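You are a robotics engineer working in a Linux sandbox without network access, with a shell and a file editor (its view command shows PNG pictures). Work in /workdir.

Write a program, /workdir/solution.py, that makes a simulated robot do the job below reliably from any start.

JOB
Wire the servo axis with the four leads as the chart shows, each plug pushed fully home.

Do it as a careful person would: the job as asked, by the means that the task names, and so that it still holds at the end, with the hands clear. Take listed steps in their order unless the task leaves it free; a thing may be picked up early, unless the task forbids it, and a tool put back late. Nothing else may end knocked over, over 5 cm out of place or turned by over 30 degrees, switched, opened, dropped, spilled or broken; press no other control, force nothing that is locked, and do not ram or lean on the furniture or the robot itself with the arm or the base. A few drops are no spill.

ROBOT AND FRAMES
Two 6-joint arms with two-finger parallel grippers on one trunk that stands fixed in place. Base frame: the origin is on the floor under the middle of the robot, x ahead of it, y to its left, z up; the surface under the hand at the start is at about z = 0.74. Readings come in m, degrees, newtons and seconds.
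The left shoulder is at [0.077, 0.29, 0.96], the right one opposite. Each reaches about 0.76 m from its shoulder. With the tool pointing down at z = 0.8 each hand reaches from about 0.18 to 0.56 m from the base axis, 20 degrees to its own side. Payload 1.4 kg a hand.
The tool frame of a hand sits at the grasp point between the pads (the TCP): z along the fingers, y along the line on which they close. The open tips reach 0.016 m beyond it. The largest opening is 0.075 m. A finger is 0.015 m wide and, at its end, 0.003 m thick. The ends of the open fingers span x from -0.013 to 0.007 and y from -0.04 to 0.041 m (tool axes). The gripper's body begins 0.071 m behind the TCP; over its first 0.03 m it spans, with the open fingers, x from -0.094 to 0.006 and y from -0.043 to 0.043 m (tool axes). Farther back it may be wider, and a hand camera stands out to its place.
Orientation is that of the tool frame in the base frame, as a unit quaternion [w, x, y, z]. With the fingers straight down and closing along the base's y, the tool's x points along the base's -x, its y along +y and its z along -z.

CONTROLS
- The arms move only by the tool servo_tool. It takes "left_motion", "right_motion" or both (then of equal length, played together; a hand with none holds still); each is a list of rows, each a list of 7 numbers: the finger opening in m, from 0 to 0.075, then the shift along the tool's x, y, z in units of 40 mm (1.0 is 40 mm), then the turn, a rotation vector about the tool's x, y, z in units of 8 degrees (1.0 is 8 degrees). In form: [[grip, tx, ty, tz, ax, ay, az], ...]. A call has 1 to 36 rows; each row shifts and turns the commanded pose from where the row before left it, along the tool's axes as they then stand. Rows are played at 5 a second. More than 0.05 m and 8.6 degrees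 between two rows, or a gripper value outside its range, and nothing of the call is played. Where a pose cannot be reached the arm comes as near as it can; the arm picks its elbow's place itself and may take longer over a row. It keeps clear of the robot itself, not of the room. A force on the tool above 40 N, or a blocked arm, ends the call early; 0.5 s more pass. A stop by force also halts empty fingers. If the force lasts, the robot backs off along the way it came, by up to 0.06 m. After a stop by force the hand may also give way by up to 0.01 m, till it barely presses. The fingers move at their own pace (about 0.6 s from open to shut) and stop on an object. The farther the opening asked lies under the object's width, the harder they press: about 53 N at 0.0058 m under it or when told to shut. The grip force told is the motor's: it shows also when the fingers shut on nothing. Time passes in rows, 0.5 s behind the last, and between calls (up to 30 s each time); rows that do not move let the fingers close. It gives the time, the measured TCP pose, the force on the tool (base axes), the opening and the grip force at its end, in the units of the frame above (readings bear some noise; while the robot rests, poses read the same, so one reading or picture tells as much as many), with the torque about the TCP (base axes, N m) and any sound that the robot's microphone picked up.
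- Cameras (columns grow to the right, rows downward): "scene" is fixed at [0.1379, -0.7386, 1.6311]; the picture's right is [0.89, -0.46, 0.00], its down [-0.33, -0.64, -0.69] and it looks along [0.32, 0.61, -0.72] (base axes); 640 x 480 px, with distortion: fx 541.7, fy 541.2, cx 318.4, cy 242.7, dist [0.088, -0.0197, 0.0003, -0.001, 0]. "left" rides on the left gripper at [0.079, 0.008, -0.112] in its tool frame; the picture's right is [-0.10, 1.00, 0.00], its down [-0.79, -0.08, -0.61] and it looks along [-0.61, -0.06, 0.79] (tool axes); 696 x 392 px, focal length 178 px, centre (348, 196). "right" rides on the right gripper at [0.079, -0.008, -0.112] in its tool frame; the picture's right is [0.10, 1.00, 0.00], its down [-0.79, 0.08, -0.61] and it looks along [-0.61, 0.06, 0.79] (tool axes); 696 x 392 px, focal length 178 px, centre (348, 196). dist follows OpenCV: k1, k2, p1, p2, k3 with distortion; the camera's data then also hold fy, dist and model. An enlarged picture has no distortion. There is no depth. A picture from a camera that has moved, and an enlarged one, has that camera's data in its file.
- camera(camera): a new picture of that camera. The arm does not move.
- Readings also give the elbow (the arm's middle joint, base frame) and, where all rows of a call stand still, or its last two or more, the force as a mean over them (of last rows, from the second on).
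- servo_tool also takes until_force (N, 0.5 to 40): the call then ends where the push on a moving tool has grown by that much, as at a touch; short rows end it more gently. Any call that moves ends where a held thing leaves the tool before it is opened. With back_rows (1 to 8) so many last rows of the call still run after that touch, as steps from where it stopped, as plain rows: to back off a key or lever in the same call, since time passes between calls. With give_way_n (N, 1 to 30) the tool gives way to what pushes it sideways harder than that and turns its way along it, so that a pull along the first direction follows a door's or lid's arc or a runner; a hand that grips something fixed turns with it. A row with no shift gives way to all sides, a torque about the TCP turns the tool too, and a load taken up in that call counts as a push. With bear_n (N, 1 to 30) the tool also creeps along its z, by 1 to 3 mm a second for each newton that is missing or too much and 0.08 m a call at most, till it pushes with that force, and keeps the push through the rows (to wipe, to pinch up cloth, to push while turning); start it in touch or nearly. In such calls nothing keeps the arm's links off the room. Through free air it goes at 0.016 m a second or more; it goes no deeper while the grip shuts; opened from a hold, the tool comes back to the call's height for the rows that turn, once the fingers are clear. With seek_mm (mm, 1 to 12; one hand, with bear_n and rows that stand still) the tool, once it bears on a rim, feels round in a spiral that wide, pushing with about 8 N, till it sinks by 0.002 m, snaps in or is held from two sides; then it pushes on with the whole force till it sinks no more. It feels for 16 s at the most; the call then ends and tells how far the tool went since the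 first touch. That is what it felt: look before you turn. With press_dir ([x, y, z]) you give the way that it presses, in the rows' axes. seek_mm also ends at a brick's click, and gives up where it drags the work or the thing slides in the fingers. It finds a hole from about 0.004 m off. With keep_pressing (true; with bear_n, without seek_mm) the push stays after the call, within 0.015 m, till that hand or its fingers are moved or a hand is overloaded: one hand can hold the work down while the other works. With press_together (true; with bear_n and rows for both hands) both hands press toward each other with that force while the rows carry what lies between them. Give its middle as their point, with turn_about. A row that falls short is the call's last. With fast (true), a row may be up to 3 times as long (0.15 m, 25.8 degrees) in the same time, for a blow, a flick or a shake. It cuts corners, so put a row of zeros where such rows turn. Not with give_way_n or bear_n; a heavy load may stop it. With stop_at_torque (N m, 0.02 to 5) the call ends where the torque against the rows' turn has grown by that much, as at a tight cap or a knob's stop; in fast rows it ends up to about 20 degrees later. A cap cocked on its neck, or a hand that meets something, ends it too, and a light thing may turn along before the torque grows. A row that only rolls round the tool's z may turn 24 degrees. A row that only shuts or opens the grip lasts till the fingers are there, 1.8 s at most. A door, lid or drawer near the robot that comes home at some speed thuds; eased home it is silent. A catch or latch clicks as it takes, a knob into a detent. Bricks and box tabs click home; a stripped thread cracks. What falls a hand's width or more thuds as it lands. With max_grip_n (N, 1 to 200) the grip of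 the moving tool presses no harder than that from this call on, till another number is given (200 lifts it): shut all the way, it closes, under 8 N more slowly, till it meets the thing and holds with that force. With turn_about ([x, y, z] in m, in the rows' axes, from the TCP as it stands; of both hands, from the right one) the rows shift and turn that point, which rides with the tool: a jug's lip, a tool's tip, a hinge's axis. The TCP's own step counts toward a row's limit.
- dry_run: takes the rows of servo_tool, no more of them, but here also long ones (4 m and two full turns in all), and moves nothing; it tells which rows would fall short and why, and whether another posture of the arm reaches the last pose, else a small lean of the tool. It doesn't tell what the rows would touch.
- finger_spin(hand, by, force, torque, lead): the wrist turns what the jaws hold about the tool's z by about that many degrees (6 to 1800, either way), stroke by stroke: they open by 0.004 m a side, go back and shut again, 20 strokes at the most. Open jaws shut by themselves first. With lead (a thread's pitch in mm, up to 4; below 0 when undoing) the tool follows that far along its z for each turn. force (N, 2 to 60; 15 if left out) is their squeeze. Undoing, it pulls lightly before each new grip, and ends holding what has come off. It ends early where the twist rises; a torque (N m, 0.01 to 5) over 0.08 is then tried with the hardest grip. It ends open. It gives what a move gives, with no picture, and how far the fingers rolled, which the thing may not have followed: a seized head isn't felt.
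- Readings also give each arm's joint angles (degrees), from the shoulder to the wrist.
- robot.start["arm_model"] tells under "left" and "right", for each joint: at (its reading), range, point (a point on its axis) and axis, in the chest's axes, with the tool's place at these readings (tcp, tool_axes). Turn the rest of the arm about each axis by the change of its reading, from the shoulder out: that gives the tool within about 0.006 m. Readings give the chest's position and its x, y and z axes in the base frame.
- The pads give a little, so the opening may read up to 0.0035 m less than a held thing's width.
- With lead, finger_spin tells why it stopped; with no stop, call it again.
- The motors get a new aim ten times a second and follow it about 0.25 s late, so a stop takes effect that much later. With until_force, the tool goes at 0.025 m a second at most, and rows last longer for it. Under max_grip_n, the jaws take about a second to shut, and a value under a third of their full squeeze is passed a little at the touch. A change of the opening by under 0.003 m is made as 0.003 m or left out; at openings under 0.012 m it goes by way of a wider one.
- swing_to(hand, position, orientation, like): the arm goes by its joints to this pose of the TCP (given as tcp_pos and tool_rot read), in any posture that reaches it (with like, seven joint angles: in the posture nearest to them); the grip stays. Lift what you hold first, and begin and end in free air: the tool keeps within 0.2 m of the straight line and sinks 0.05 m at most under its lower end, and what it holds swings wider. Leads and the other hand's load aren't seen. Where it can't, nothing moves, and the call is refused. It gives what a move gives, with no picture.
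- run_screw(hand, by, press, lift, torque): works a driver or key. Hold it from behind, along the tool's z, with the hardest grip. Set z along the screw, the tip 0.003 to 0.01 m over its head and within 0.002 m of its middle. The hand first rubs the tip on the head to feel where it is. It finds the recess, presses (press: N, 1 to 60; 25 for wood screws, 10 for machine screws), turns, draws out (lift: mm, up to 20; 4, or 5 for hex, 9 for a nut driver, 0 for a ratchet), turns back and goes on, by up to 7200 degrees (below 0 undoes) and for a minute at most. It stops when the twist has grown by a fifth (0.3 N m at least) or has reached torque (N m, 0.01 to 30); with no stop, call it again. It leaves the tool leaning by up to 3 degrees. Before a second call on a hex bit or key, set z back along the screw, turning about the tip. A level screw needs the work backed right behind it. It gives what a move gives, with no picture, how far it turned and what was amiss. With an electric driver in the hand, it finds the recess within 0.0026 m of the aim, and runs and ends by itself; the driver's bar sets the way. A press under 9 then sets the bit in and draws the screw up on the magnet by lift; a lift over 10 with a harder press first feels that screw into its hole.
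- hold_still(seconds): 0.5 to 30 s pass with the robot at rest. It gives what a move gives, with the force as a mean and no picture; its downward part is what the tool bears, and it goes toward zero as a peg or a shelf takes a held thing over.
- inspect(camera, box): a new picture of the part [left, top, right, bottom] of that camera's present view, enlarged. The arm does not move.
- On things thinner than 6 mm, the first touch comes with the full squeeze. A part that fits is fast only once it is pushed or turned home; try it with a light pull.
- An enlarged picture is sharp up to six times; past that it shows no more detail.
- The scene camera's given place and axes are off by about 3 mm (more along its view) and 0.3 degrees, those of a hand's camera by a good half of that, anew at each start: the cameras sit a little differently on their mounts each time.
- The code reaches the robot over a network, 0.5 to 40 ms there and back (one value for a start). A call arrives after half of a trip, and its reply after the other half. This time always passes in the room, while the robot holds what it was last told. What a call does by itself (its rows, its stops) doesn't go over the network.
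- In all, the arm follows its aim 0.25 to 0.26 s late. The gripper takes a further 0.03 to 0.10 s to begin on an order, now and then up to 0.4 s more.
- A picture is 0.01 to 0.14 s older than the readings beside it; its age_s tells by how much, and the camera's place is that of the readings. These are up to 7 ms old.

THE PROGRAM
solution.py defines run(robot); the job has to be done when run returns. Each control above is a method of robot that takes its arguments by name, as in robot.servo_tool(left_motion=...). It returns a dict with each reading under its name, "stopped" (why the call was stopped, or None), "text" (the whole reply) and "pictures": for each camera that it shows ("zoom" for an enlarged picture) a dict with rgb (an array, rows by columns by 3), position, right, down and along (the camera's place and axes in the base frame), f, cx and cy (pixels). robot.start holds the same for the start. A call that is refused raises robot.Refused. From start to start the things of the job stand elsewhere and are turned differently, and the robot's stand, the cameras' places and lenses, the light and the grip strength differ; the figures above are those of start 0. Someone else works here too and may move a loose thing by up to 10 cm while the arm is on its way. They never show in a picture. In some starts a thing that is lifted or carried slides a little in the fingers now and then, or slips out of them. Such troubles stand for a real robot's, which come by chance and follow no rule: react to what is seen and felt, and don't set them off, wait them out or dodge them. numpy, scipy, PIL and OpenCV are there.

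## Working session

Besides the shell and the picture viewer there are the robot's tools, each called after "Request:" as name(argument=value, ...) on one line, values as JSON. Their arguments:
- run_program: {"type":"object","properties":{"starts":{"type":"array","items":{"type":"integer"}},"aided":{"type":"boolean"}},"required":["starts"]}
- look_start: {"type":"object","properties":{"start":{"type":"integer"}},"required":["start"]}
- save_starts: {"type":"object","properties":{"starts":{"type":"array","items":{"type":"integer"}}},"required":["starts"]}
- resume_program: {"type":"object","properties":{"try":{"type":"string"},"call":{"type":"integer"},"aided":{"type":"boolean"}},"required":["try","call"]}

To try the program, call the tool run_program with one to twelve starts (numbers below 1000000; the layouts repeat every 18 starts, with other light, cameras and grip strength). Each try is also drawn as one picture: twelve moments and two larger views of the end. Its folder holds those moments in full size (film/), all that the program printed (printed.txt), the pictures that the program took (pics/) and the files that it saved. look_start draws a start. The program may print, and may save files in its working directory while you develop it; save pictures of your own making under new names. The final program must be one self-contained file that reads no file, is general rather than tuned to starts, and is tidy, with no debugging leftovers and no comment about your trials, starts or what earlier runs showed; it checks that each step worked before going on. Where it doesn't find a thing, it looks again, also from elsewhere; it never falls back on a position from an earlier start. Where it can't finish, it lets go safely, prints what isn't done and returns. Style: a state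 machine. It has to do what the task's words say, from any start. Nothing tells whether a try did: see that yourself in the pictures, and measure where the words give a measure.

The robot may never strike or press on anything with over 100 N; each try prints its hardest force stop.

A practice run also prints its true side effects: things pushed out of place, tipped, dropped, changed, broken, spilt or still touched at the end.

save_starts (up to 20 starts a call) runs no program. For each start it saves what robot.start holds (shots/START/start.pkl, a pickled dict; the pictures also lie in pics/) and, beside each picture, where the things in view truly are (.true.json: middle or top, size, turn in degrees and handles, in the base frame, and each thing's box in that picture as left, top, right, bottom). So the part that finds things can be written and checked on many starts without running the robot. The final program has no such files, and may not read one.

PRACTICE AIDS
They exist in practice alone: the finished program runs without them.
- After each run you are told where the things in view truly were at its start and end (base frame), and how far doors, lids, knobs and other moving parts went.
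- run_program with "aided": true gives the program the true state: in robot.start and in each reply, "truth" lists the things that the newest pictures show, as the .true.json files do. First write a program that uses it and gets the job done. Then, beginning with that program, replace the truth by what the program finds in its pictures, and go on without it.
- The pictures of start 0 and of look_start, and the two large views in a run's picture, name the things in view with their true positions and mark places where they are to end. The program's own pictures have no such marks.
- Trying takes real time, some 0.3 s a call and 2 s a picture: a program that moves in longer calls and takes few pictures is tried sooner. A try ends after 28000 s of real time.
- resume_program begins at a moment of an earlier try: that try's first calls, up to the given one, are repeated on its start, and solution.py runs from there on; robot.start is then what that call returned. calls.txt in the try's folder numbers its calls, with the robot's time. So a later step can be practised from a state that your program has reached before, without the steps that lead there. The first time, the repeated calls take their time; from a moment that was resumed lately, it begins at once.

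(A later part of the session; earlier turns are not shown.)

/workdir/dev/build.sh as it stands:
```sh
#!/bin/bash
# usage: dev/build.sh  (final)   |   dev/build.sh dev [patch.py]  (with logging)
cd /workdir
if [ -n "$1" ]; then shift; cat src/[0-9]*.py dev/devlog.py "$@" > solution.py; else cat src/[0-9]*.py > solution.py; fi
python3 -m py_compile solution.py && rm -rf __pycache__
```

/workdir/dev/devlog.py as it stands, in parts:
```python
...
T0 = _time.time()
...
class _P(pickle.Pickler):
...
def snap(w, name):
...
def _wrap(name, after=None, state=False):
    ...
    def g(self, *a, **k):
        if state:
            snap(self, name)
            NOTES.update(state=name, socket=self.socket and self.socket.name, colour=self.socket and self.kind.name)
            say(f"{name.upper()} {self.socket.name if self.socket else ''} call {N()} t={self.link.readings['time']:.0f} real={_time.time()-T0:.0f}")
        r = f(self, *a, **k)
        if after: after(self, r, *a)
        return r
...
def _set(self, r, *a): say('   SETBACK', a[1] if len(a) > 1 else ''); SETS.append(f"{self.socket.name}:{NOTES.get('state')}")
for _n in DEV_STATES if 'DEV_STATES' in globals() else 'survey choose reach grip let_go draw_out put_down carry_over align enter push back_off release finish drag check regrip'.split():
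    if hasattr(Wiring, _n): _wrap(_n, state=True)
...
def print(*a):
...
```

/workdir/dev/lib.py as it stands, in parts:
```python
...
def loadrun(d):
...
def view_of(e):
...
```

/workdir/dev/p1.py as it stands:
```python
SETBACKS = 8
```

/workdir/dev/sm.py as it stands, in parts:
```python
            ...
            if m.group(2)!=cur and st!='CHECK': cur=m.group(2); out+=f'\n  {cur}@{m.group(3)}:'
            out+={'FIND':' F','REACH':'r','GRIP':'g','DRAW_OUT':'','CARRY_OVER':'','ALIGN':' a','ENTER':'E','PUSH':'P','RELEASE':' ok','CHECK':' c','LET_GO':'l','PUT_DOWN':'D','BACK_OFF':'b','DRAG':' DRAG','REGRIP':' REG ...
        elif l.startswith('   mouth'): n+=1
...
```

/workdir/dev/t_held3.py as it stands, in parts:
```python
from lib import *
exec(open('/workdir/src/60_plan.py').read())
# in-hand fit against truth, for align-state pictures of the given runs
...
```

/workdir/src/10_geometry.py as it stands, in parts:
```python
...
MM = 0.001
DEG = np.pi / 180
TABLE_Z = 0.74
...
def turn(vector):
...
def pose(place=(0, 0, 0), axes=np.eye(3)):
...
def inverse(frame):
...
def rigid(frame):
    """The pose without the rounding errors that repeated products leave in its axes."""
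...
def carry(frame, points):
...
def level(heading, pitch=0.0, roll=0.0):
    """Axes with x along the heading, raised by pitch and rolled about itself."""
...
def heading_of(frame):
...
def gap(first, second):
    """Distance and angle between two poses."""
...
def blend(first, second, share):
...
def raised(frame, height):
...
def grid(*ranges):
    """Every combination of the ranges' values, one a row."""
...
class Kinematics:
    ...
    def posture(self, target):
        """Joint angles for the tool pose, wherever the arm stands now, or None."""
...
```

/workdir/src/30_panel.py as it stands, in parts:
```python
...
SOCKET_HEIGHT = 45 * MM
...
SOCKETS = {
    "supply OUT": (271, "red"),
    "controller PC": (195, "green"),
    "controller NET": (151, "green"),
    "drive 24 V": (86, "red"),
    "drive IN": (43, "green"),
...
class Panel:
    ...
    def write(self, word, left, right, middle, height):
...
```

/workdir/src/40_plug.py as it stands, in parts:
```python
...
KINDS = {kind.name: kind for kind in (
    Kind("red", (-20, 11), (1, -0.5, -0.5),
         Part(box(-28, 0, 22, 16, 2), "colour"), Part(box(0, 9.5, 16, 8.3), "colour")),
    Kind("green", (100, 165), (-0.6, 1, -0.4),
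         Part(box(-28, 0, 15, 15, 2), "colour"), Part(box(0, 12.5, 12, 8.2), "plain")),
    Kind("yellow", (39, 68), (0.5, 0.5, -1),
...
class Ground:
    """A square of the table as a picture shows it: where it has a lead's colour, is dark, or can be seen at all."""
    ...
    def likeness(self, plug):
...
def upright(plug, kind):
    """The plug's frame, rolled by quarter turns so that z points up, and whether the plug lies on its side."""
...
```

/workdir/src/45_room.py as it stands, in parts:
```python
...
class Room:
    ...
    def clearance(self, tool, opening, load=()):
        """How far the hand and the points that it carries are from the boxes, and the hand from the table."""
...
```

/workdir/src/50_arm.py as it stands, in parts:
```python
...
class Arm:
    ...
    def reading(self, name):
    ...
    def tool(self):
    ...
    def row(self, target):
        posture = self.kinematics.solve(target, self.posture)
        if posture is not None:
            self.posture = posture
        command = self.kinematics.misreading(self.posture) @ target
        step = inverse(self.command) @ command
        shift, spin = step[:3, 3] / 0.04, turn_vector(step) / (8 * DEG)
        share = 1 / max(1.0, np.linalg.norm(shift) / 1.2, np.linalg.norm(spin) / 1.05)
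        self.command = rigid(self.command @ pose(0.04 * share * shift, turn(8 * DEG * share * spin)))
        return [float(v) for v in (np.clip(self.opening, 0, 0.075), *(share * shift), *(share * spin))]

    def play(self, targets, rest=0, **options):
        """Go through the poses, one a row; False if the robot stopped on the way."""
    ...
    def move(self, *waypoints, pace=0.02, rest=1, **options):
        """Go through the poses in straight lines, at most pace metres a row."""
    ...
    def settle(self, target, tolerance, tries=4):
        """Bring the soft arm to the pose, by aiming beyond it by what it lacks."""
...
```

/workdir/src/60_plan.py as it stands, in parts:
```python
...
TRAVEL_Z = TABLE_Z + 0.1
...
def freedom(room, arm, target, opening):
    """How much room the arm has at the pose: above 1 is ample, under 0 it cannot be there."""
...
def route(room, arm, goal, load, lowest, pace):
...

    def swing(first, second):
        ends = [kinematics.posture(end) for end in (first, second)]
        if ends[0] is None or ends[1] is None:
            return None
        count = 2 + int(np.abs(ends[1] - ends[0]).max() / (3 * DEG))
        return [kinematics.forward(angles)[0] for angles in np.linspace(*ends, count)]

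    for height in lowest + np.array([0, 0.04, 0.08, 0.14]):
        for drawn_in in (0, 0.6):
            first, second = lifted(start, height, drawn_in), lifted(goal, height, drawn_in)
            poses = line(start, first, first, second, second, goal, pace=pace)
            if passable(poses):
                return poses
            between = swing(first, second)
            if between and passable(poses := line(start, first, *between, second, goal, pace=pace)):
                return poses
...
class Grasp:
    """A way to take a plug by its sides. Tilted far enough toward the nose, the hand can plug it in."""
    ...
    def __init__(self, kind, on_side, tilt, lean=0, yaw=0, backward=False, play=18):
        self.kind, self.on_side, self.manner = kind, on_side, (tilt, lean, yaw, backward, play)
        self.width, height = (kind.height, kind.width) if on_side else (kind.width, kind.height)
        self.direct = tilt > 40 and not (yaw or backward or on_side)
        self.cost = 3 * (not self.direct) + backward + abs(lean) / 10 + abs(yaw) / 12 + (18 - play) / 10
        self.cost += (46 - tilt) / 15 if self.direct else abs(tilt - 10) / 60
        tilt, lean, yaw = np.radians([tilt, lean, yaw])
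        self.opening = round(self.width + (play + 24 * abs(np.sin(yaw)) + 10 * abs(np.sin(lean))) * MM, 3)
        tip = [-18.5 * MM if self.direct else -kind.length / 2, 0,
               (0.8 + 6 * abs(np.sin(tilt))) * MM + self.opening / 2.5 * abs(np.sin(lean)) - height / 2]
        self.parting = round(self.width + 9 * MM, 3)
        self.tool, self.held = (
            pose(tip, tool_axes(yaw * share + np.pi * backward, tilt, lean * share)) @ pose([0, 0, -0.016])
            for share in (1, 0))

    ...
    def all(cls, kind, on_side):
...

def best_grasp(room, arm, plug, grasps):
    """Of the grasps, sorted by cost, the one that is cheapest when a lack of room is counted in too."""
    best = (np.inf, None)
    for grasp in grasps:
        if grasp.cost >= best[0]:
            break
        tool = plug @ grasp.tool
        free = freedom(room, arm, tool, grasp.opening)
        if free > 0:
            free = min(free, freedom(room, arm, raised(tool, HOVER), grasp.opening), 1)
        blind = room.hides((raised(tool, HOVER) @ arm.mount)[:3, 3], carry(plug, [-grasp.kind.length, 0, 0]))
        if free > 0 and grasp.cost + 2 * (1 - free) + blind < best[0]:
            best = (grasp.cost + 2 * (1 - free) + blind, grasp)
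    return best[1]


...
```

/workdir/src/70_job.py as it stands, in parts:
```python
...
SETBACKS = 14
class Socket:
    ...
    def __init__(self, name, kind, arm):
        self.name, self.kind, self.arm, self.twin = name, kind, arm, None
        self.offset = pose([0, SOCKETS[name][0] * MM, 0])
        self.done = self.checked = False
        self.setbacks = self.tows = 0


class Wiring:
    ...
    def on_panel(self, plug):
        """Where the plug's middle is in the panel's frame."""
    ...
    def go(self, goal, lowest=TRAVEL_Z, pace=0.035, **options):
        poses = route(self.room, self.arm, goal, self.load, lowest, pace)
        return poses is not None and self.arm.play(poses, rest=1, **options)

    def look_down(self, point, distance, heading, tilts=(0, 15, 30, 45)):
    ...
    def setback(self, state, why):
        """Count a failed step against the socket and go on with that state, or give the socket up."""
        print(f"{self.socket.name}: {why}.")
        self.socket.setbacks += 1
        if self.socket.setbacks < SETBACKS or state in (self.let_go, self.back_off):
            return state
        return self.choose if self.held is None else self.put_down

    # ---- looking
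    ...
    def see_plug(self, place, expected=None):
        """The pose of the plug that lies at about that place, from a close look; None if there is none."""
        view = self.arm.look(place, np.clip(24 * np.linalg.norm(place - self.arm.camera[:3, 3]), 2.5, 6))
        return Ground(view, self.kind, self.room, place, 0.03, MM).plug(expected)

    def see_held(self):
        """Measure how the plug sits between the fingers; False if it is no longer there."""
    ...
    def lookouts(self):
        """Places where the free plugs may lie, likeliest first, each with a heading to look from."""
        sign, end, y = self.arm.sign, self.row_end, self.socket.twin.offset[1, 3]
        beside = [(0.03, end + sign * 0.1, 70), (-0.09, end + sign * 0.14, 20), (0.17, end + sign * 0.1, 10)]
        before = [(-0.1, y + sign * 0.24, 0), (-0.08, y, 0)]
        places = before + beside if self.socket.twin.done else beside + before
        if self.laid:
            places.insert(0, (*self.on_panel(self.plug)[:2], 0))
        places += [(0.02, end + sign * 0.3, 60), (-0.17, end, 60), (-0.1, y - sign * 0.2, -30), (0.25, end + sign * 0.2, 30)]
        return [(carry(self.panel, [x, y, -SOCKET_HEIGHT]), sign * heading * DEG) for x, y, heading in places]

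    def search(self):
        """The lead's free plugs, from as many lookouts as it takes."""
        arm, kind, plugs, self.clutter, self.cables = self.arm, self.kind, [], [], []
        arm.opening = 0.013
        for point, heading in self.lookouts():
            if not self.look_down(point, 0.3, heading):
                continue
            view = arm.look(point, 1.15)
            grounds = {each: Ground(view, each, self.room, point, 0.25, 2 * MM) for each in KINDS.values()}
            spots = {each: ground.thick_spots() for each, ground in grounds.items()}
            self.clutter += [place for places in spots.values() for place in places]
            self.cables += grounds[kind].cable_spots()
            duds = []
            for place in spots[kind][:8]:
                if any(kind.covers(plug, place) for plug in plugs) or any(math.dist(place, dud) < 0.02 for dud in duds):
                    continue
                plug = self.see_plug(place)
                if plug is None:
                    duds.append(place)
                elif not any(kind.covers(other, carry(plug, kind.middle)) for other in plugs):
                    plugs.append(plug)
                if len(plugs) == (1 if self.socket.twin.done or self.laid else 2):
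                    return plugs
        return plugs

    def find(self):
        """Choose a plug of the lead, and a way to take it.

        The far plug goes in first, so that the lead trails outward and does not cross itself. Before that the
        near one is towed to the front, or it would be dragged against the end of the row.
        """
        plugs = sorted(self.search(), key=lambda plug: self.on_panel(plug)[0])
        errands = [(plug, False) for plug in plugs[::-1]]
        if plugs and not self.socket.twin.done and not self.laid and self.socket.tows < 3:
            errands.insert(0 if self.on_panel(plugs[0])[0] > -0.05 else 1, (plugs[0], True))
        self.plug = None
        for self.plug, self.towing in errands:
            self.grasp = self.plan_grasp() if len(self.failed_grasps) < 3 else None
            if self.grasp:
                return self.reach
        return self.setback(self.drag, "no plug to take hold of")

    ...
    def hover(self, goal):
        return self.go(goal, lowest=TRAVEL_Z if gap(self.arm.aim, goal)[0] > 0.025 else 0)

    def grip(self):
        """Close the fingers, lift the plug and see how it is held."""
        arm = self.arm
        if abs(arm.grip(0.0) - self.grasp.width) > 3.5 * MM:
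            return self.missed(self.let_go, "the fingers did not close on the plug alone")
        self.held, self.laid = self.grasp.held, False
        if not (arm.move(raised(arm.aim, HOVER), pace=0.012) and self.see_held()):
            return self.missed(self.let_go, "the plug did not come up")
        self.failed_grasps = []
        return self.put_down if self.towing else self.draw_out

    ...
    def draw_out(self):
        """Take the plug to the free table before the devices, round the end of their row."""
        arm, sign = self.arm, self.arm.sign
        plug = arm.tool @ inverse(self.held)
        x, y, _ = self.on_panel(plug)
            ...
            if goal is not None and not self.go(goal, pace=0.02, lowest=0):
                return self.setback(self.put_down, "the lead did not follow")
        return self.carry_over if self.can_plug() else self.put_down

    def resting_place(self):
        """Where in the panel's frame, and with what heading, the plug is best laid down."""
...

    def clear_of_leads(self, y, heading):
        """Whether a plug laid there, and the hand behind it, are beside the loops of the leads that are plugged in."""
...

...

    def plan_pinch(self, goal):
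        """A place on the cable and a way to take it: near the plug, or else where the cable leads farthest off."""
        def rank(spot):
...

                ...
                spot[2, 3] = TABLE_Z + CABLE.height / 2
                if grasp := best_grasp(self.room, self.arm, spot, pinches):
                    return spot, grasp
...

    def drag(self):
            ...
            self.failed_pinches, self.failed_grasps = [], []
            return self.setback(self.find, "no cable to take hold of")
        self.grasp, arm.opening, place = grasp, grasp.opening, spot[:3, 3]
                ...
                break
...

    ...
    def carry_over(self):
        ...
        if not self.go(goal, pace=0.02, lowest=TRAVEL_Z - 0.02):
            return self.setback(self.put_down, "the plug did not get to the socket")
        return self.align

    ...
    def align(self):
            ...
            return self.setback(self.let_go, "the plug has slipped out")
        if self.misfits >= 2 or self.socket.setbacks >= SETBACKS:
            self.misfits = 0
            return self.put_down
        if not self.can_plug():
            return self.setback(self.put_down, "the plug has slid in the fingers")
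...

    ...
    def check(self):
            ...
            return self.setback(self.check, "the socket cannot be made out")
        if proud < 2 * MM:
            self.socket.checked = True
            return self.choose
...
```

```bash
cd /workdir; python3 - <<'E'
def sub(path, old, new, n=1):
    s=open(path).read(); assert s.count(old)>=1,(path,old); open(path,'w').write(s.replace(old,new,n))
def between(path, a, b, new):
    s=open(path).read(); i=s.index(a); j=s.index(b,i); open(path,'w').write(s[:i]+new+s[j:])
A='src/50_arm.py'; P='src/60_plan.py'; J='src/70_job.py'; G='src/40_plug.py'
sub(A,'''        share = 1 / max(1.0, np.linalg.norm(shift) / 1.2, np.linalg.norm(spin) / 1.05)
        self.command = rigid(self.command @ pose(0.04 * share * shift, turn(8 * DEG * share * spin)))
        return [float(v) for v in (np.clip(self.opening, 0, 0.075), *(share * shift), *(share * spin))]
''','''        row = np.round(np.r_[shift, spin] / max(1.0, np.linalg.norm(shift) / 1.2, np.linalg.norm(spin) / 1.05), 3)
        self.command = rigid(self.command @ pose(0.04 * row[:3], turn(8 * DEG * row[3:])))
        return [float(np.clip(self.opening, 0, 0.075)), *row.tolist()]

    def catch_up(self):
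        """Rows are relative, so the command kept here drifts from the robot's. Mend that at rest in free air."""
        self.command = blend(self.command, self.read_tool, 0.15)
''')
sub(J,'''        return poses is not None and self.arm.play(poses, rest=1, **options)
''','''        arrived = poses is not None and self.arm.play(poses, rest=1, **options)
        if arrived and self.held is None and goal[2, 3] > TRAVEL_Z:
            self.arm.catch_up()
        return arrived
''')
sub(J,'''        return Ground(view, self.kind, self.room, place, 0.03, MM).plug(expected)
''','''        ground = Ground(view, self.kind, self.room, place, 0.03, MM)
        plug = ground.plug(expected)
        half_hidden = plug is None and expected is not None and ground.likeness(expected) > 0.25
        return expected if half_hidden else plug
''')
sub(J,"        self.setbacks = self.tows = 0\n","        self.setbacks, self.tows, self.layings = 0, 0, []\n")
sub(J,'''            duds = []
            for place in spots[kind][:8]:
''','''            duds, wanted = [], 1 if self.socket.twin.done else 2
            for place in spots[kind][:8]:
''')
sub(J,"                if len(plugs) == (1 if self.socket.twin.done or self.laid else 2):\n","                if len(plugs) == wanted:\n")
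sub(J,'''                    return plugs
        return plugs
''','''                    return plugs
            if plugs and self.laid:
                break
        return plugs
''')
between(J,'''        """Choose a plug of the lead, and a way to take it.''','''        self.plug = None
        for self.plug''','''        """Choose a plug of the lead, and a way to take it.

        The plug that has its twin on its outer side goes in first, or the lead would cross itself. A twin that
        lies beside the devices is towed to the front before that, or it would be dragged against them.
        """
        plugs = self.search()
        plugs = sorted(plugs, key=lambda plug: -self.arm.sign * sum(
            carry(inverse(upright(plug, self.kind)[0]), other[:3, 3])[1] for other in plugs))
        errands = [(plug, False) for plug in plugs]
        if plugs and not self.socket.twin.done and not self.laid and self.socket.tows < 3:
            near = min(plugs, key=lambda plug: self.on_panel(plug)[0])
            errands.insert(0 if self.on_panel(near)[0] > -0.05 else 1, (near, True))
''')
between(J,'''    def clear_of_leads(''','''    def plan_pinch(''','''    def is_free(self, x, y, heading):
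        """Whether a plug may be laid there: within its lead's length, beside the other leads' loops, and anew."""
        low, high = sorted((y, y - 0.08 * np.sin(heading)))
        loops = [sorted((socket.y, socket.twin.y)) for socket in self.sockets if socket.done and socket.twin.done]
        return (all(high < right - 0.045 or low > left + 0.045 for right, left in loops)
                and not (self.socket.twin.done and math.hypot(x, y - self.socket.twin.y) > 0.26)
                and all(math.dist((x, y, 0.06 * heading), (*old[:2], 0.06 * old[2])) > 0.03 for old in self.socket.layings))

    def layings(self):
        """Ways to lay the held plug down, best first: the place, the plug's pose and the tool's pose."""
        arm, kind, best = self.arm, self.kind, self.resting_place()
        choices = grid(np.arange(-0.06, 0.05, 0.02), np.arange(-0.12, 0.13, 0.04), np.radians(np.arange(-120, 91, 30)),
                       np.radians((55, -55) if self.grasp.on_side else (0, 15, -15)))
        choices = sorted(choices, key=lambda choice: np.sum(np.abs(choice) / (0.02, 0.05, 40 * DEG, 10 * DEG)))
        lowest = np.r_[self.load, [[0, side * self.grasp.opening / 2, 0.016] for side in (-1, 1)]]
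        for again in [None] if self.towing else [Grasp(kind, False, tilt) for tilt in (46, 10)]:
            for *change, roll in choices:
                place = best + np.multiply(change, (1, 1, arm.sign))
                flat = self.panel @ pose([*place[:2], kind.height / 2 - SOCKET_HEIGHT], level(place[2]))
                goal = flat @ pose(axes=level(0, 0, roll)) @ self.held
                goal = raised(goal, TABLE_Z + 1.5 * MM - carry(goal, lowest)[:, 2].min())
                if (self.is_free(*place) and freedom(self.room, arm, goal, self.grasp.opening) > 0.3
                        and (again is None or freedom(self.room, arm, flat @ again.tool, again.opening) > 0.8)):
                    yield place, flat, goal

    def put_down(self):
        """Lay the plug flat on the free table, where it can be taken again from behind."""
        arm = self.arm
        for _, (place, flat, goal) in zip(range(6), self.layings()):
            if self.go(raised(goal, 0.025), pace=0.025, lowest=TRAVEL_Z - 0.04):
                arm.move(raised(arm.aim, goal[2, 3] - arm.tool[2, 3]), pace=0.008)
                self.plug, self.laid = flat, not self.towing
                self.socket.layings.append(place)
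                self.socket.tows += self.towing
                state = self.let_go if self.towing else self.shift_grip
                return state if len(self.socket.layings) < 5 else self.setback(state, "the plug had to be laid down again")
            if arm.reading("grip_width") < self.grasp.width / 2:
                break
        return self.setback(self.let_go, "the plug did not get to the free table")

    def shift_grip(self):
        """Swing the hand behind the plug, with the fingers so little apart that its lead cannot turn it."""
        arm, grasp = self.arm, Grasp(self.kind, False, 46, play=3)
        plug = arm.tool @ inverse(self.held)
        plug = pose([*plug[:2, 3], self.plug[2, 3]], level(heading_of(plug)))
        if (self.grasp.on_side or self.grasp.backward or self.misfits or self.socket.setbacks >= SETBACKS
                or freedom(self.room, arm, plug @ grasp.tool, grasp.opening) <= 0):
            return self.let_go
        arm.grip(grasp.opening)
        self.held, self.grasp, self.plug = None, Grasp(self.kind, False, 46), plug
        if not (arm.move(arm.aim @ inverse(arm.tool) @ plug @ grasp.tool, pace=0.02) and arm.settle(plug @ grasp.tool, 1.5 * MM, 3)):
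            return self.setback(self.let_go, "the hand did not get behind the plug")
        return self.grip

''')
sub(J,'''        self.offset = pose([0, SOCKETS[name][0] * MM, 0])
''','''        self.y = SOCKETS[name][0] * MM
        self.offset = pose([0, self.y, 0])
''')
s=open(J).read().replace('.offset[1, 3]','.y'); open(J,'w').write(s)
sub(J,'''        if self.socket.setbacks < SETBACKS or state in (self.let_go, self.back_off):
            return state
        return self.choose if self.held is None else self.put_down
''','''        if self.socket.setbacks < SETBACKS or state in (self.let_go, self.back_off, self.shift_grip):
            return state
        return self.choose if self.held is None else self.put_down
''')
sub(J,'''        if self.misfits >= 2 or self.socket.setbacks >= SETBACKS:
            self.misfits = 0
            return self.put_down
''','''        if self.misfits >= 2 or self.socket.setbacks >= SETBACKS:
            return self.put_down
''')
sub(J,'''        self.held, self.laid = self.grasp.held, False
''','''        self.held, self.laid, self.misfits = self.grasp.held, False, 0
''')
sub(J,'''                return self.setback(self.put_down, "the lead did not follow")
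''','''                return self.setback(self.put_down if self.see_held() else self.let_go, "the lead did not follow")
''')
sub(J,'''            return self.setback(self.put_down, "the plug did not get to the socket")
''','''            return self.setback(self.put_down if self.see_held() else self.let_go, "the plug did not get to the socket")
''')
sub(J,"        if proud < 2 * MM:\n","        if proud < 0.9 * MM:\n")
sub(J,"if grasp := best_grasp(self.room, self.arm, spot, pinches):","if grasp := best_grasp(self.room, self.arm, spot, pinches, least=0.7):")
sub(P,"self.kind, self.on_side, self.manner = kind, on_side, (tilt, lean, yaw, backward, play)\n","self.kind, self.on_side, self.backward = kind, on_side, backward\n        self.manner = tilt, lean, yaw, backward, play\n")
sub(P,"def best_grasp(room, arm, plug, grasps):","def best_grasp(room, arm, plug, grasps, least=0.0):")
sub(P,"        if free > 0:\n","        if free > least:\n")
sub(P,"        if free > 0 and grasp.cost","        if free > least and grasp.cost")
D='dev/devlog.py'
sub(D,"            snap(self, name)\n","            if _time.time() - T0 > globals().get('WATCHDOG', 1300): raise RuntimeError('watchdog')\n            snap(self, name)\n")
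sub(D,"drag check regrip'","drag check regrip shift_grip'")
sub('dev/sm.py',"'BACK_OFF':'b',","'BACK_OFF':'b','SHIFT_GRIP':'S',")
E
cd dev; cat > t_tmp.py <<'E'
exec(open('off.py').read())
import lib
start,log=lib.loadrun('/workdir/runs/028_start5'); w=state('028_start5',4533)
for c in (4535,4540,4576,4581,4586,4476):
    e=log[c-1]
    if e.get('expected') is None: print(c,'-'); continue
    v=lib.view_of(e); k=KINDS[e['notes']['colour']]; g=Ground(v,k,w.room,e['place'],0.03,MM); print(c,g.likeness(e['expected']),g.likeness(pose([0,.02,0])@e['expected']))
w=state('028_start2',282); arm=w.arm
goal=pose(np.array([439.3,161.8,790.9])*MM,level(*np.radians([91.5,-42.8,165.8]))); print(freedom(w.room,arm,goal,arm.span),arm.kinematics.posture(goal), w.room.clearance(goal,arm.span),arm.posture/DEG)
for run,c in (('028_start0',110),('028_start4',1749),('028_start4',100),('028_start5',99)):
    try: w=state(run,c)
    except KeyError: continue
    for s in w.sockets: s.y=s.offset[1,3]; s.layings=[]
    t=time.time(); r=next(w.layings(),None); print(run,c,r and (r[0]*(1000,1000,1/DEG)),round(time.time()-t,1))
E
python3 t_tmp.py
```

```text
4535 0.1443669 -1.10842
4540 0.33163908 -1.0792208
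4576 0.43066236 -1.0751456
4581 0.13213491 -1.2500665
4586 -0.014063269 -1.0800772
4476 0.8745291 -0.75143826
0.27100098778959425 [ 0.21  0.48  2.17 -0.02  0.99 -1.06] 0.002168007902316754 [ 11.09  28.46 123.65   7.96  79.81 113.39]
028_start0 110 [ -90. -193.  -60.] 0.0
028_start4 1749 [-90. 233.  60.] 0.0
028_start4 100 [ -90. -193.  -60.] 0.0
028_start5 99 [ -90. -193.  -30.] 0.0
```

```bash
cd /workdir; python3 - <<'E'
def sub(path, old, new, n=1):
    s=open(path).read(); assert s.count(old)>=1,(path,old); open(path,'w').write(s.replace(old,new,n))
P='src/60_plan.py'; J='src/70_job.py'
sub(J,"ground.likeness(expected) > 0.25","ground.likeness(expected) > -0.1")
sub(P,"    for height in lowest + np.array([0, 0.04, 0.08, 0.14]):","    for height in max(lowest, min(start[2, 3], goal[2, 3])) + np.array([0, 0.04, 0.08, 0.14]):")
sub(J,'''        return self.go(goal, lowest=TRAVEL_Z if gap(self.arm.aim, goal)[0] > 0.025 else 0)
''','''        distance, angle = gap(self.arm.aim, goal)
        return self.go(goal, lowest=TRAVEL_Z if distance > 0.025 or angle > 30 * DEG else 0)
''')
E
dev/build.sh dev dev/p1.py
```

```text
(no output)
```

Request:
run_program(starts=[0,2,4,5,6,7,8,9,10,11,12,13], aided=true)

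```text
start 0: the program ran to its end; ended at 757 s after 376 calls; force stops 0; side effects: none; picture: runs/029_start0/film.png
truly, at the start (base frame, m): red power lead middle [0.58, 0.233, 0.754]; green network lead middle [0.396, 0.279, 0.743]; green plug middle [0.375, 0.391, 0.747], turned -13.0 degrees; green plug middle [0.463, 0.371, 0.747], turned -13.0 degrees; yellow encoder lead middle [0.437, -0.272, 0.744]; yellow plug middle [0.4, -0.351, 0.747], turned 171.0 degrees; yellow plug middle [0.468, -0.384, 0.747], turned 171.0 degrees; orange motor lead middle [0.659, -0.407, 0.745]; orange plug middle [0.601, -0.471, 0.75], turned 143.0 degrees; orange plug middle [0.673, -0.525, 0.75], turned 143.0 degrees
truly, at the end (base frame, m): red power lead middle [0.42, 0.1, 0.788]; red plug middle [0.466, 0.192, 0.785], turned -90.0 degrees; red plug middle [0.466, 0.007, 0.785], turned -91.0 degrees; green network lead middle [0.368, 0.017, 0.763]; green plug middle [0.468, 0.072, 0.785], turned -90.0 degrees; green plug middle [0.467, -0.036, 0.785], turned -90.0 degrees; yellow encoder lead middle [0.373, -0.192, 0.766]; yellow plug middle [0.463, -0.225, 0.785], turned -90.0 degrees; yellow plug middle [0.463, -0.122, 0.785], turned -90.0 degrees; orange motor lead middle [0.372, -0.241, 0.766]; orange plug middle [0.464, -0.269, 0.785], turned -90.0 degrees; orange plug middle [0.464, -0.165, 0.785], turned -90.0 degrees
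done 8 real 1018s setbacks 2 reach put_down

start 2: the program ran to its end; ended at 720 s after 352 calls; force stops 0; side effects: none; picture: runs/029_start2/film.png
truly, at the start (base frame, m): red power lead middle [0.635, 0.393, 0.744]; red plug middle [0.628, 0.502, 0.748], turned -16.0 degrees; red plug middle [0.714, 0.477, 0.748], turned -16.0 degrees; green network lead middle [0.449, 0.294, 0.743]; green plug middle [0.391, 0.366, 0.747], turned 33.0 degrees; green plug middle [0.467, 0.414, 0.747], turned 33.0 degrees; yellow encoder lead middle [0.375, -0.151, 0.743]; yellow plug middle [0.356, -0.261, 0.747], turned -166.0 degrees; yellow plug middle [0.443, -0.239, 0.747], turned -166.0 degrees; orange motor lead middle [0.526, -0.232, 0.749]; orange plug middle [0.517, -0.31, 0.75], turned -148.0 degrees; orange plug middle [0.593, -0.262, 0.75], turned -148.0 degrees
truly, at the end (base frame, m): red power lead middle [0.373, 0.204, 0.77]; red plug middle [0.466, 0.292, 0.785], turned -90.0 degrees; red plug middle [0.466, 0.107, 0.785], turned -91.0 degrees; green network lead middle [0.376, 0.148, 0.769]; green plug middle [0.468, 0.172, 0.785], turned -90.0 degrees; green plug middle [0.467, 0.064, 0.785], turned -90.0 degrees; yellow encoder lead middle [0.364, -0.073, 0.769]; yellow plug middle [0.463, -0.125, 0.785], turned -91.0 degrees; yellow plug middle [0.463, -0.022, 0.785], turned -90.0 degrees; orange motor lead middle [0.403, -0.112, 0.785]; orange plug middle [0.464, -0.169, 0.785], turned -90.0 degrees
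done 8 real 949s setbacks 0

start 4: the program ran to its end; ended at 1019 s after 517 calls; force stops 0; side effects: none; picture: runs/029_start4/film.png
truly, at the start (base frame, m): red power lead middle [0.612, 0.357, 0.744]; red plug middle [0.636, 0.466, 0.748], turned -36.0 degrees; red plug middle [0.709, 0.414, 0.748], turned -36.0 degrees; green network lead middle [0.422, 0.212, 0.743]; green plug middle [0.403, 0.324, 0.747], turned -13.0 degrees; green plug middle [0.491, 0.303, 0.747], turned -16.0 degrees; yellow encoder lead middle [0.408, -0.4, 0.744]; yellow plug middle [0.335, -0.49, 0.747], turned 170.0 degrees; yellow plug middle [0.424, -0.506, 0.747], turned 170.0 degrees; orange motor lead middle [0.544, -0.318, 0.745]; orange plug middle [0.438, -0.373, 0.75], turned 162.0 degrees; orange plug middle [0.525, -0.399, 0.75], turned 163.0 degrees
truly, at the end (base frame, m): red power lead middle [0.373, 0.1, 0.771]; red plug middle [0.466, 0.192, 0.785], turned -90.0 degrees; red plug middle [0.466, 0.007, 0.785], turned -91.0 degrees; green network lead middle [0.367, 0.018, 0.766]; green plug middle [0.468, 0.072, 0.785], turned -90.0 degrees; green plug middle [0.467, -0.036, 0.785], turned -90.0 degrees; yellow encoder lead middle [0.423, -0.174, 0.763]; yellow plug middle [0.463, -0.225, 0.785], turned 90.0 degrees; yellow plug middle [0.463, -0.122, 0.785], turned -90.0 degrees; orange motor lead middle [0.451, -0.192, 0.785]; orange plug middle [0.394, -0.192, 0.751], turned 105.0 degrees; orange plug middle [0.464, -0.165, 0.785], turned -91.0 degrees
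Not done: the orange lead was not seen home in motor MOTOR.
done 7 real 1258s setbacks 15 reach reach reach find shift_grip grip shift_grip reach reach reach find drag reach reach reach

start 5: the program ran to its end; ended at 915 s after 464 calls; force stops 0; side effects: none; picture: runs/029_start5/film.png
truly, at the start (base frame, m): red power lead middle [0.553, 0.36, 0.744]; red plug middle [0.443, 0.406, 0.748], turned 22.0 degrees; red plug middle [0.526, 0.44, 0.748], turned 22.0 degrees; green network lead middle [0.534, 0.463, 0.743]; green plug middle [0.442, 0.53, 0.747], turned 31.0 degrees; green plug middle [0.519, 0.576, 0.747], turned 31.0 degrees; yellow encoder lead middle [0.42, -0.144, 0.743]; yellow plug middle [0.375, -0.246, 0.747], turned -180.0 degrees; yellow plug middle [0.465, -0.246, 0.747], turned 180.0 degrees; orange motor lead middle [0.574, -0.223, 0.745]; orange plug middle [0.536, -0.318, 0.75], turned -176.0 degrees; orange plug middle [0.626, -0.311, 0.75], turned -176.0 degrees
truly, at the end (base frame, m): red power lead middle [0.379, 0.216, 0.773]; red plug middle [0.466, 0.107, 0.785], turned 90.0 degrees; red plug middle [0.466, 0.292, 0.785], turned 91.0 degrees; green network lead middle [0.366, 0.117, 0.768]; green plug middle [0.468, 0.172, 0.785], turned -90.0 degrees; green plug middle [0.467, 0.064, 0.785], turned -90.0 degrees; yellow encoder lead middle [0.364, -0.074, 0.769]; yellow plug middle [0.463, -0.125, 0.785], turned -90.0 degrees; yellow plug middle [0.463, -0.022, 0.785], turned -90.0 degrees; orange motor lead middle [0.372, -0.118, 0.775]; orange plug middle [0.464, -0.169, 0.785], turned -90.0 degrees; orange plug middle [0.464, -0.065, 0.785], turned -89.0 degrees
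done 8 real 1156s setbacks 5 enter enter put_down put_down shift_grip

start 6: the program ran to its end; ended at 727 s after 354 calls; force stops 0; side effects: none; picture: runs/029_start6/film.png
truly, at the start (base frame, m): red power lead middle [0.718, 0.327, 0.744]; red plug middle [0.634, 0.402, 0.748], turned 24.0 degrees; red plug middle [0.716, 0.439, 0.748], turned 24.0 degrees; green network lead middle [0.416, 0.248, 0.743]; green plug middle [0.359, 0.346, 0.747], turned 7.0 degrees; green plug middle [0.448, 0.356, 0.747], turned 7.0 degrees; yellow encoder lead middle [0.427, -0.399, 0.743]; yellow plug middle [0.354, -0.483, 0.747], turned 163.0 degrees; yellow plug middle [0.44, -0.509, 0.747], turned 163.0 degrees; orange motor lead middle [0.646, -0.301, 0.746]; orange plug middle [0.664, -0.365, 0.75], turned -165.0 degrees; orange plug middle [0.751, -0.341, 0.75], turned -165.0 degrees
truly, at the end (base frame, m): red power lead middle [0.373, 0.099, 0.772]; red plug middle [0.466, 0.192, 0.785], turned -90.0 degrees; red plug middle [0.466, 0.007, 0.785], turned -90.0 degrees; green network lead middle [0.366, 0.018, 0.767]; green plug middle [0.467, 0.072, 0.785], turned -90.0 degrees; green plug middle [0.467, -0.036, 0.785], turned -90.0 degrees; yellow encoder lead middle [0.365, -0.174, 0.765]; yellow plug middle [0.463, -0.225, 0.785], turned -90.0 degrees; yellow plug middle [0.463, -0.122, 0.785], turned -90.0 degrees; orange motor lead middle [0.393, -0.26, 0.775]; orange plug middle [0.464, -0.269, 0.785], turned -90.0 degrees; orange plug middle [0.464, -0.165, 0.785], turned -90.0 degrees
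done 8 real 937s setbacks 2 find drag

start 7: the program ran to its end; ended at 742 s after 365 calls; force stops 0; side effects: none; picture: runs/029_start7/film.png
truly, at the start (base frame, m): red plug middle [0.685, 0.253, 0.748], turned -33.0 degrees; green network lead middle [0.342, 0.194, 0.743]; green plug middle [0.331, 0.307, 0.747], turned -18.0 degrees; green plug middle [0.416, 0.28, 0.747], turned -17.0 degrees; yellow encoder lead middle [0.398, -0.256, 0.743]; yellow plug middle [0.32, -0.336, 0.747], turned 159.0 degrees; yellow plug middle [0.404, -0.368, 0.747], turned 159.0 degrees; orange motor lead middle [0.604, -0.346, 0.745]; orange plug middle [0.584, -0.454, 0.75], turned -170.0 degrees; orange plug middle [0.672, -0.438, 0.75], turned -170.0 degrees
truly, at the end (base frame, m): red power lead middle [0.387, 0.112, 0.78]; red plug middle [0.466, 0.007, 0.785], turned -91.0 degrees; green network lead middle [0.366, 0.018, 0.767]; green plug middle [0.467, 0.072, 0.785], turned -91.0 degrees; green plug middle [0.467, -0.036, 0.785], turned -89.0 degrees; yellow encoder lead middle [0.364, -0.174, 0.77]; yellow plug middle [0.463, -0.225, 0.785], turned -90.0 degrees; yellow plug middle [0.463, -0.122, 0.785], turned -90.0 degrees; orange motor lead middle [0.363, -0.222, 0.772]; orange plug middle [0.464, -0.269, 0.785], turned -90.0 degrees; orange plug middle [0.464, -0.165, 0.785], turned -90.0 degrees
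done 8 real 998s setbacks 1 align

start 8: the program ran to its end; ended at 1097 s after 563 calls; force stops 0; side effects: rig red lead a is still touched; rig green lead is still touched; picture: runs/029_start8/film.png
truly, at the start (base frame, m): red power lead middle [0.552, 0.244, 0.746]; red plug middle [0.451, 0.288, 0.748], turned 3.0 degrees; red plug middle [0.541, 0.293, 0.748], turned 3.0 degrees; green network lead middle [0.476, 0.289, 0.743]; green plug middle [0.439, 0.39, 0.747], turned 1.0 degrees; green plug middle [0.529, 0.392, 0.747], turned 1.0 degrees; yellow encoder lead middle [0.394, -0.368, 0.743]; yellow plug middle [0.34, -0.466, 0.747], turned 175.0 degrees; yellow plug middle [0.429, -0.474, 0.747], turned 175.0 degrees; orange motor lead middle [0.634, -0.313, 0.745]; orange plug middle [0.658, -0.39, 0.75], turned -158.0 degrees; orange plug middle [0.742, -0.356, 0.75], turned -158.0 degrees
truly, at the end (base frame, m): red power lead middle [0.443, 0.078, 0.769]; red plug middle [0.507, 0.192, 0.785], turned -90.0 degrees; green network lead middle [0.475, 0.096, 0.78]; green plug middle [0.515, -0.034, 0.785], turned 83.0 degrees; green plug middle [0.516, 0.089, 0.754], turned 87.0 degrees; yellow encoder lead middle [0.414, -0.174, 0.767]; yellow plug middle [0.513, -0.225, 0.785], turned -90.0 degrees; yellow plug middle [0.513, -0.122, 0.785], turned -90.0 degrees; orange motor lead middle [0.431, -0.252, 0.774]; orange plug middle [0.514, -0.269, 0.785], turned -90.0 degrees; orange plug middle [0.514, -0.165, 0.785], turned -90.0 degrees; wiring chart middle [0.788, 0.022, 0.873], turned -87.0 degrees
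Traceback (most recent call last):
  File "solution.py", line 1894, in run
    state = state()
  File "solution.py", line 1843, in g
    if _time.time() - T0 > globals().get('WATCHDOG', 1300): raise RuntimeError('watchdog')
                                                            ^^^^^^^^^^^^^^^^^^^^^^^^^^^^^^
RuntimeError: watchdog

done 6 real 1327s setbacks 13 find put_down put_down put_down put_down put_down put_down put_down put_down reach put_down put_down reach

start 9: the program ran to its end; ended at 739 s after 364 calls; force stops 0; side effects: none; picture: runs/029_start9/film.png
truly, at the start (base frame, m): red power lead middle [0.601, 0.341, 0.744]; red plug middle [0.532, 0.429, 0.748], turned 14.0 degrees; red plug middle [0.619, 0.451, 0.748], turned 14.0 degrees; green network lead middle [0.412, 0.292, 0.743]; green plug middle [0.323, 0.362, 0.747], turned 28.0 degrees; green plug middle [0.402, 0.405, 0.747], turned 28.0 degrees; yellow encoder lead middle [0.376, -0.241, 0.743]; yellow plug middle [0.365, -0.352, 0.747], turned -162.0 degrees; yellow plug middle [0.451, -0.324, 0.747], turned -162.0 degrees; orange motor lead middle [0.565, -0.348, 0.745]; orange plug middle [0.54, -0.457, 0.75], turned -169.0 degrees; orange plug middle [0.628, -0.441, 0.75], turned -170.0 degrees
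truly, at the end (base frame, m): red power lead middle [0.373, 0.099, 0.771]; red plug middle [0.466, 0.192, 0.785], turned -90.0 degrees; red plug middle [0.466, 0.007, 0.785], turned -91.0 degrees; green network lead middle [0.366, 0.018, 0.766]; green plug middle [0.467, 0.072, 0.785], turned -90.0 degrees; green plug middle [0.467, -0.036, 0.785], turned -90.0 degrees; yellow encoder lead middle [0.364, -0.174, 0.77]; yellow plug middle [0.463, -0.225, 0.785], turned -90.0 degrees; yellow plug middle [0.463, -0.122, 0.785], turned -90.0 degrees; orange motor lead middle [0.362, -0.217, 0.773]; orange plug middle [0.464, -0.269, 0.785], turned -90.0 degrees; orange plug middle [0.464, -0.165, 0.785], turned -90.0 degrees
done 8 real 961s setbacks 1 grip

start 10: the program ran to its end; ended at 682 s after 330 calls; force stops 0; side effects: none; picture: runs/029_start10/film.png
truly, at the start (base frame, m): red power lead middle [0.5, 0.399, 0.744]; red plug middle [0.512, 0.51, 0.748], turned -30.0 degrees; red plug middle [0.59, 0.465, 0.748], turned -30.0 degrees; green network lead middle [0.317, 0.257, 0.743]; green plug middle [0.292, 0.367, 0.747], turned -10.0 degrees; green plug middle [0.38, 0.351, 0.747], turned -10.0 degrees; yellow encoder lead middle [0.416, -0.233, 0.743]; yellow plug middle [0.393, -0.342, 0.747], turned -168.0 degrees; yellow plug middle [0.481, -0.324, 0.747], turned -168.0 degrees; orange motor lead middle [0.54, -0.354, 0.745]; orange plug middle [0.515, -0.467, 0.75], turned -166.0 degrees; orange plug middle [0.603, -0.445, 0.75], turned -166.0 degrees
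truly, at the end (base frame, m): red power lead middle [0.373, 0.149, 0.771]; red plug middle [0.466, 0.242, 0.785], turned -90.0 degrees; red plug middle [0.466, 0.057, 0.785], turned -90.0 degrees; green network lead middle [0.366, 0.068, 0.767]; green plug middle [0.467, 0.122, 0.785], turned -90.0 degrees; green plug middle [0.467, 0.014, 0.785], turned -90.0 degrees; yellow encoder lead middle [0.364, -0.124, 0.769]; yellow plug middle [0.463, -0.175, 0.785], turned -90.0 degrees; yellow plug middle [0.463, -0.072, 0.785], turned -90.0 degrees; orange motor lead middle [0.362, -0.16, 0.774]; orange plug middle [0.464, -0.219, 0.785], turned -90.0 degrees; orange plug middle [0.464, -0.115, 0.785], turned -90.0 degrees
done 8 real 844s setbacks 0

start 11: the program ran to its end; ended at 741 s after 353 calls; force stops 0; side effects: none; picture: runs/029_start11/film.png
truly, at the start (base frame, m): red plug middle [0.646, 0.46, 0.748], turned -31.0 degrees; green network lead middle [0.379, 0.282, 0.743]; green plug middle [0.328, 0.384, 0.747], turned 3.0 degrees; green plug middle [0.418, 0.389, 0.747], turned 3.0 degrees; yellow encoder lead middle [0.429, -0.33, 0.743]; yellow plug middle [0.371, -0.426, 0.747], turned 173.0 degrees; yellow plug middle [0.46, -0.437, 0.747], turned 173.0 degrees; orange motor lead middle [0.567, -0.295, 0.75]; orange plug middle [0.551, -0.362, 0.75], turned -158.0 degrees; orange plug middle [0.634, -0.328, 0.75], turned -157.0 degrees
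truly, at the end (base frame, m): red power lead middle [0.373, 0.1, 0.774]; red plug middle [0.466, 0.192, 0.786], turned -90.0 degrees; red plug middle [0.466, 0.007, 0.785], turned -90.0 degrees; green network lead middle [0.366, 0.018, 0.768]; green plug middle [0.468, 0.072, 0.785], turned -90.0 degrees; green plug middle [0.467, -0.036, 0.785], turned -90.0 degrees; yellow encoder lead middle [0.366, -0.175, 0.763]; yellow plug middle [0.463, -0.225, 0.785], turned -89.0 degrees; yellow plug middle [0.463, -0.122, 0.785], turned -90.0 degrees; orange motor lead middle [0.402, -0.212, 0.779]; orange plug middle [0.464, -0.269, 0.785], turned -90.0 degrees; orange plug middle [0.464, -0.165, 0.785], turned -90.0 degrees
done 8 real 983s setbacks 0

start 12: the program ran to its end; ended at 724 s after 356 calls; force stops 0; side effects: none; picture: runs/029_start12/film.png
truly, at the start (base frame, m): red power lead middle [0.58, 0.269, 0.744]; red plug middle [0.544, 0.352, 0.748], turned 10.0 degrees; red plug middle [0.633, 0.367, 0.748], turned 10.0 degrees; green network lead middle [0.386, 0.233, 0.743]; green plug middle [0.338, 0.336, 0.747], turned 1.0 degrees; green plug middle [0.428, 0.338, 0.747], turned 2.0 degrees; yellow encoder lead middle [0.567, -0.419, 0.743]; yellow plug middle [0.47, -0.473, 0.747], turned 143.0 degrees; yellow plug middle [0.542, -0.527, 0.747], turned 143.0 degrees; orange motor lead middle [0.664, -0.387, 0.745]; orange plug middle [0.632, -0.492, 0.75], turned -177.0 degrees; orange plug middle [0.722, -0.487, 0.75], turned -177.0 degrees
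truly, at the end (base frame, m): red power lead middle [0.38, 0.111, 0.771]; red plug middle [0.466, 0.192, 0.785], turned -90.0 degrees; red plug middle [0.466, 0.007, 0.785], turned -91.0 degrees; green network lead middle [0.366, 0.018, 0.766]; green plug middle [0.466, 0.072, 0.785], turned -90.0 degrees; green plug middle [0.467, -0.036, 0.785], turned -90.0 degrees; yellow encoder lead middle [0.364, -0.174, 0.769]; yellow plug middle [0.463, -0.225, 0.785], turned -90.0 degrees; yellow plug middle [0.463, -0.122, 0.785], turned -90.0 degrees; orange motor lead middle [0.362, -0.222, 0.773]; orange plug middle [0.464, -0.269, 0.785], turned -90.0 degrees; orange plug middle [0.463, -0.165, 0.785], turned -90.0 degrees
done 8 real 958s setbacks 0

start 13: the program ran to its end; ended at 764 s after 379 calls; force stops 0; side effects: none; picture: runs/029_start13/film.png
truly, at the start (base frame, m): red power lead middle [0.615, 0.282, 0.744]; red plug middle [0.59, 0.391, 0.748], turned -10.0 degrees; red plug middle [0.678, 0.375, 0.748], turned -10.0 degrees; green network lead middle [0.432, 0.124, 0.743]; green plug middle [0.371, 0.214, 0.747], turned 15.0 degrees; green plug middle [0.458, 0.238, 0.747], turned 15.0 degrees; yellow encoder lead middle [0.408, -0.369, 0.743]; yellow plug middle [0.403, -0.48, 0.747], turned -159.0 degrees; yellow plug middle [0.487, -0.447, 0.747], turned -159.0 degrees; orange motor lead middle [0.575, -0.342, 0.745]; orange plug middle [0.557, -0.396, 0.75], turned -172.0 degrees; orange plug middle [0.646, -0.383, 0.75], turned -173.0 degrees
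truly, at the end (base frame, m): red power lead middle [0.373, 0.049, 0.771]; red plug middle [0.466, 0.142, 0.785], turned -89.0 degrees; red plug middle [0.466, -0.043, 0.785], turned -91.0 degrees; green network lead middle [0.367, -0.022, 0.767]; green plug middle [0.467, 0.022, 0.785], turned -90.0 degrees; green plug middle [0.467, -0.086, 0.785], turned -90.0 degrees; yellow encoder lead middle [0.364, -0.224, 0.77]; yellow plug middle [0.463, -0.275, 0.785], turned -90.0 degrees; yellow plug middle [0.463, -0.172, 0.785], turned -90.0 degrees; orange motor lead middle [0.255, -0.5, 0.75]; orange plug middle [0.283, -0.541, 0.75], turned -115.0 degrees; orange plug middle [0.322, -0.496, 0.75], turned -150.0 degrees
Not done: the yellow lead was not seen home in drive ENC.
Not done: the orange lead was not seen home in drive MOTOR.
Not done: the orange lead was not seen home in motor MOTOR.
done 6 real 1084s setbacks 24 find drag find drag find drag find drag find drag find drag find drag find drag check check check check check check check check
```

```bash
cd /workdir
cp -r src dev/src_029; python3 dev/sm.py 029_start4 029_start8 029_start13 029_start5 | sed -E 's/ ok c-?0?\.[0-9]+//; s/ c-0\.[0-9]+//g; s/no plug to take hold of/no plug/g; s/no cable to take hold of/no cable/g' | grep -vE "^  [a-zA-Z0-9 @]*: (FtrgDl )?Frg(DSg)? aE[0-9]P[0-9]$" | cut -c1-380
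```

```text
029_start13
  drive MOTOR@99: FtrgDl F[no plug]t DRAG[fingers did not close on cab]l FtrgDl F[no plug]t DRAG[no cable] F[no plug]t DRAG[no cable] F[no plug]t DRAG[no cable]
  motor MOTOR@199: F[no plug]t DRAG[no cable] F[no plug]t DRAG[no cable] F[no plug]t DRAG[no cable] F[no plug]t DRAG[no cable]
  drive IN@199: FrgDSgDSg aE2P3
029_start4
  motor ENC@65: Fr[fingers did not get down]l Fr[fingers did not get down]l Fr[fingers did not get down]l F[no plug] DRAGl FrgDSl FrgDSl FrgDS[hand did not get behind plug]l FrgDSg[fingers did not close on plu]l Frg aE3P4
  drive MOTOR@261: FrgDSgDS[hand did not get behind plug]l Frg aE2P4
  motor MOTOR@321: Fr[plug is not where it was] Fr[plug is not where it was] Fr[plug is not where it was] F[no plug] DRAG[no cable] Fr[plug is not where it was] Fr[plug is not where it was] Fr[plug is not where it was] c0.25 c0.25
029_start5
  drive MOTOR@105: FtrgDl FrgDSgDSgDSg aE2P4
  drive 24 V@293: FrgDSl FrgDSl FrgDSg aE[panel is not where it was se]1b aE[panel is not where it was se]1b aDSl FrgD[plug had to be laid down aga]SgD[plug had to be laid down aga]S[hand did not get behind plug]l Frg aE2P4
029_start8
  drive MOTOR@93: F[no plug] DRAGl FtrgDl Frg aE2P3
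  drive IN@188: FrgDSgD[plug did not get to free tab]l FrgDSl FrgDSl FrgDSl FrgD[plug had to be laid down aga]Sl FrgD[plug had to be laid down aga]Sl Frg aE2P3
  controller NET@330: FrgDSl FrgDSl FrgDSl FrgDSl FrgD[plug had to be laid down aga]Sl FrgD[plug had to be laid down aga]Sl FrgD[plug had to be laid down aga]Sl FrgD[plug had to be laid down aga]Sl FrgD[plug had to be laid down aga]Sl Fr[fingers did not get down]l FrgD[plug had to be laid down aga]Sl FrgD[plug had to be laid down aga]Sl
  drive 24 V@497: Fr<None ['heard: thud']>[fingers did not get down]l Frg aE2P3
  supply OUT@539: Frg aE TRACEBACK
```

```bash
cd /workdir/dev; f(){ ./tr.sh $1 $2 $3 | grep -E "^ (held|grasp|plug)|^SHIFT" | sed -E 's/ true \[\[/ T[[/; s/ w 0\.0/ w/; s/False/F/g; s/True/T/g' | awk '/^ plug/{p=$0;next} /^ grasp/{print p; sub(/ T\[\[.*/,""); print; next} /^SHIFT/{next} {print}' | cut -c1-100; }; f 029_start8 188 260 | head -22; echo; f 029_start13 99 150 | head -12; python3 t_wide.py 3 0.6 029_start13:128:142 029_start4:321:326 029_start8:188:192 029_start8:330:334
```

```text
 plug 192 [446 380.4 745.8] [89.9 0.2 0.4] T[[439 390 747] 91.0 90]
 grasp 10 0 0 F 18 F
 held 199 T tip [-16.2 -0.8 -4.7] [7 1 0.1] w14 0.66
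 held 209 T tip [-8.1 -0.7 -4.3] [51 1 -0.1] w14 0.54
 plug 221 [321.6 250.2 747.6] [139.1 1.9 -1] T[[318 257 747] -39.0 90]
 grasp 10 0 0 F 18 T
 held 230 T tip [-14 -0.8 -4.9] [10 0 -0] w14 0.62
 plug 238 [435.8 34.8 745.6] [-14.9 0.5 102.9] T[[434 45 749] 166.0 90]
 grasp 10 0 0 F 18 T
 held 246 T tip [-14 -1 -6.1] [10 0 -0] w14 0.62
 plug 254 [441.2 25.4 746.1] [5 0.6 102.8] T[[439 35 749] -174.0 90]
 grasp 25 0 0 F 18 T
 held 263 T tip [-14 -1.2 -3.8] [25 -1 -0] w138 0.6

 plug 106 [554.2 -404.9 750.2] [-88 5.4 4.4] T[[557 -396 750] -82.0 90]
 grasp -5 0 0 F 18 F tow
 held 112 T tip [-20 0.4 -8.3] [-5 -0 -0] w186 0.68
 plug 141 None T[[329 -498 750] -89.0 90]
 grasp -5 0 0 F 18 F tow
```

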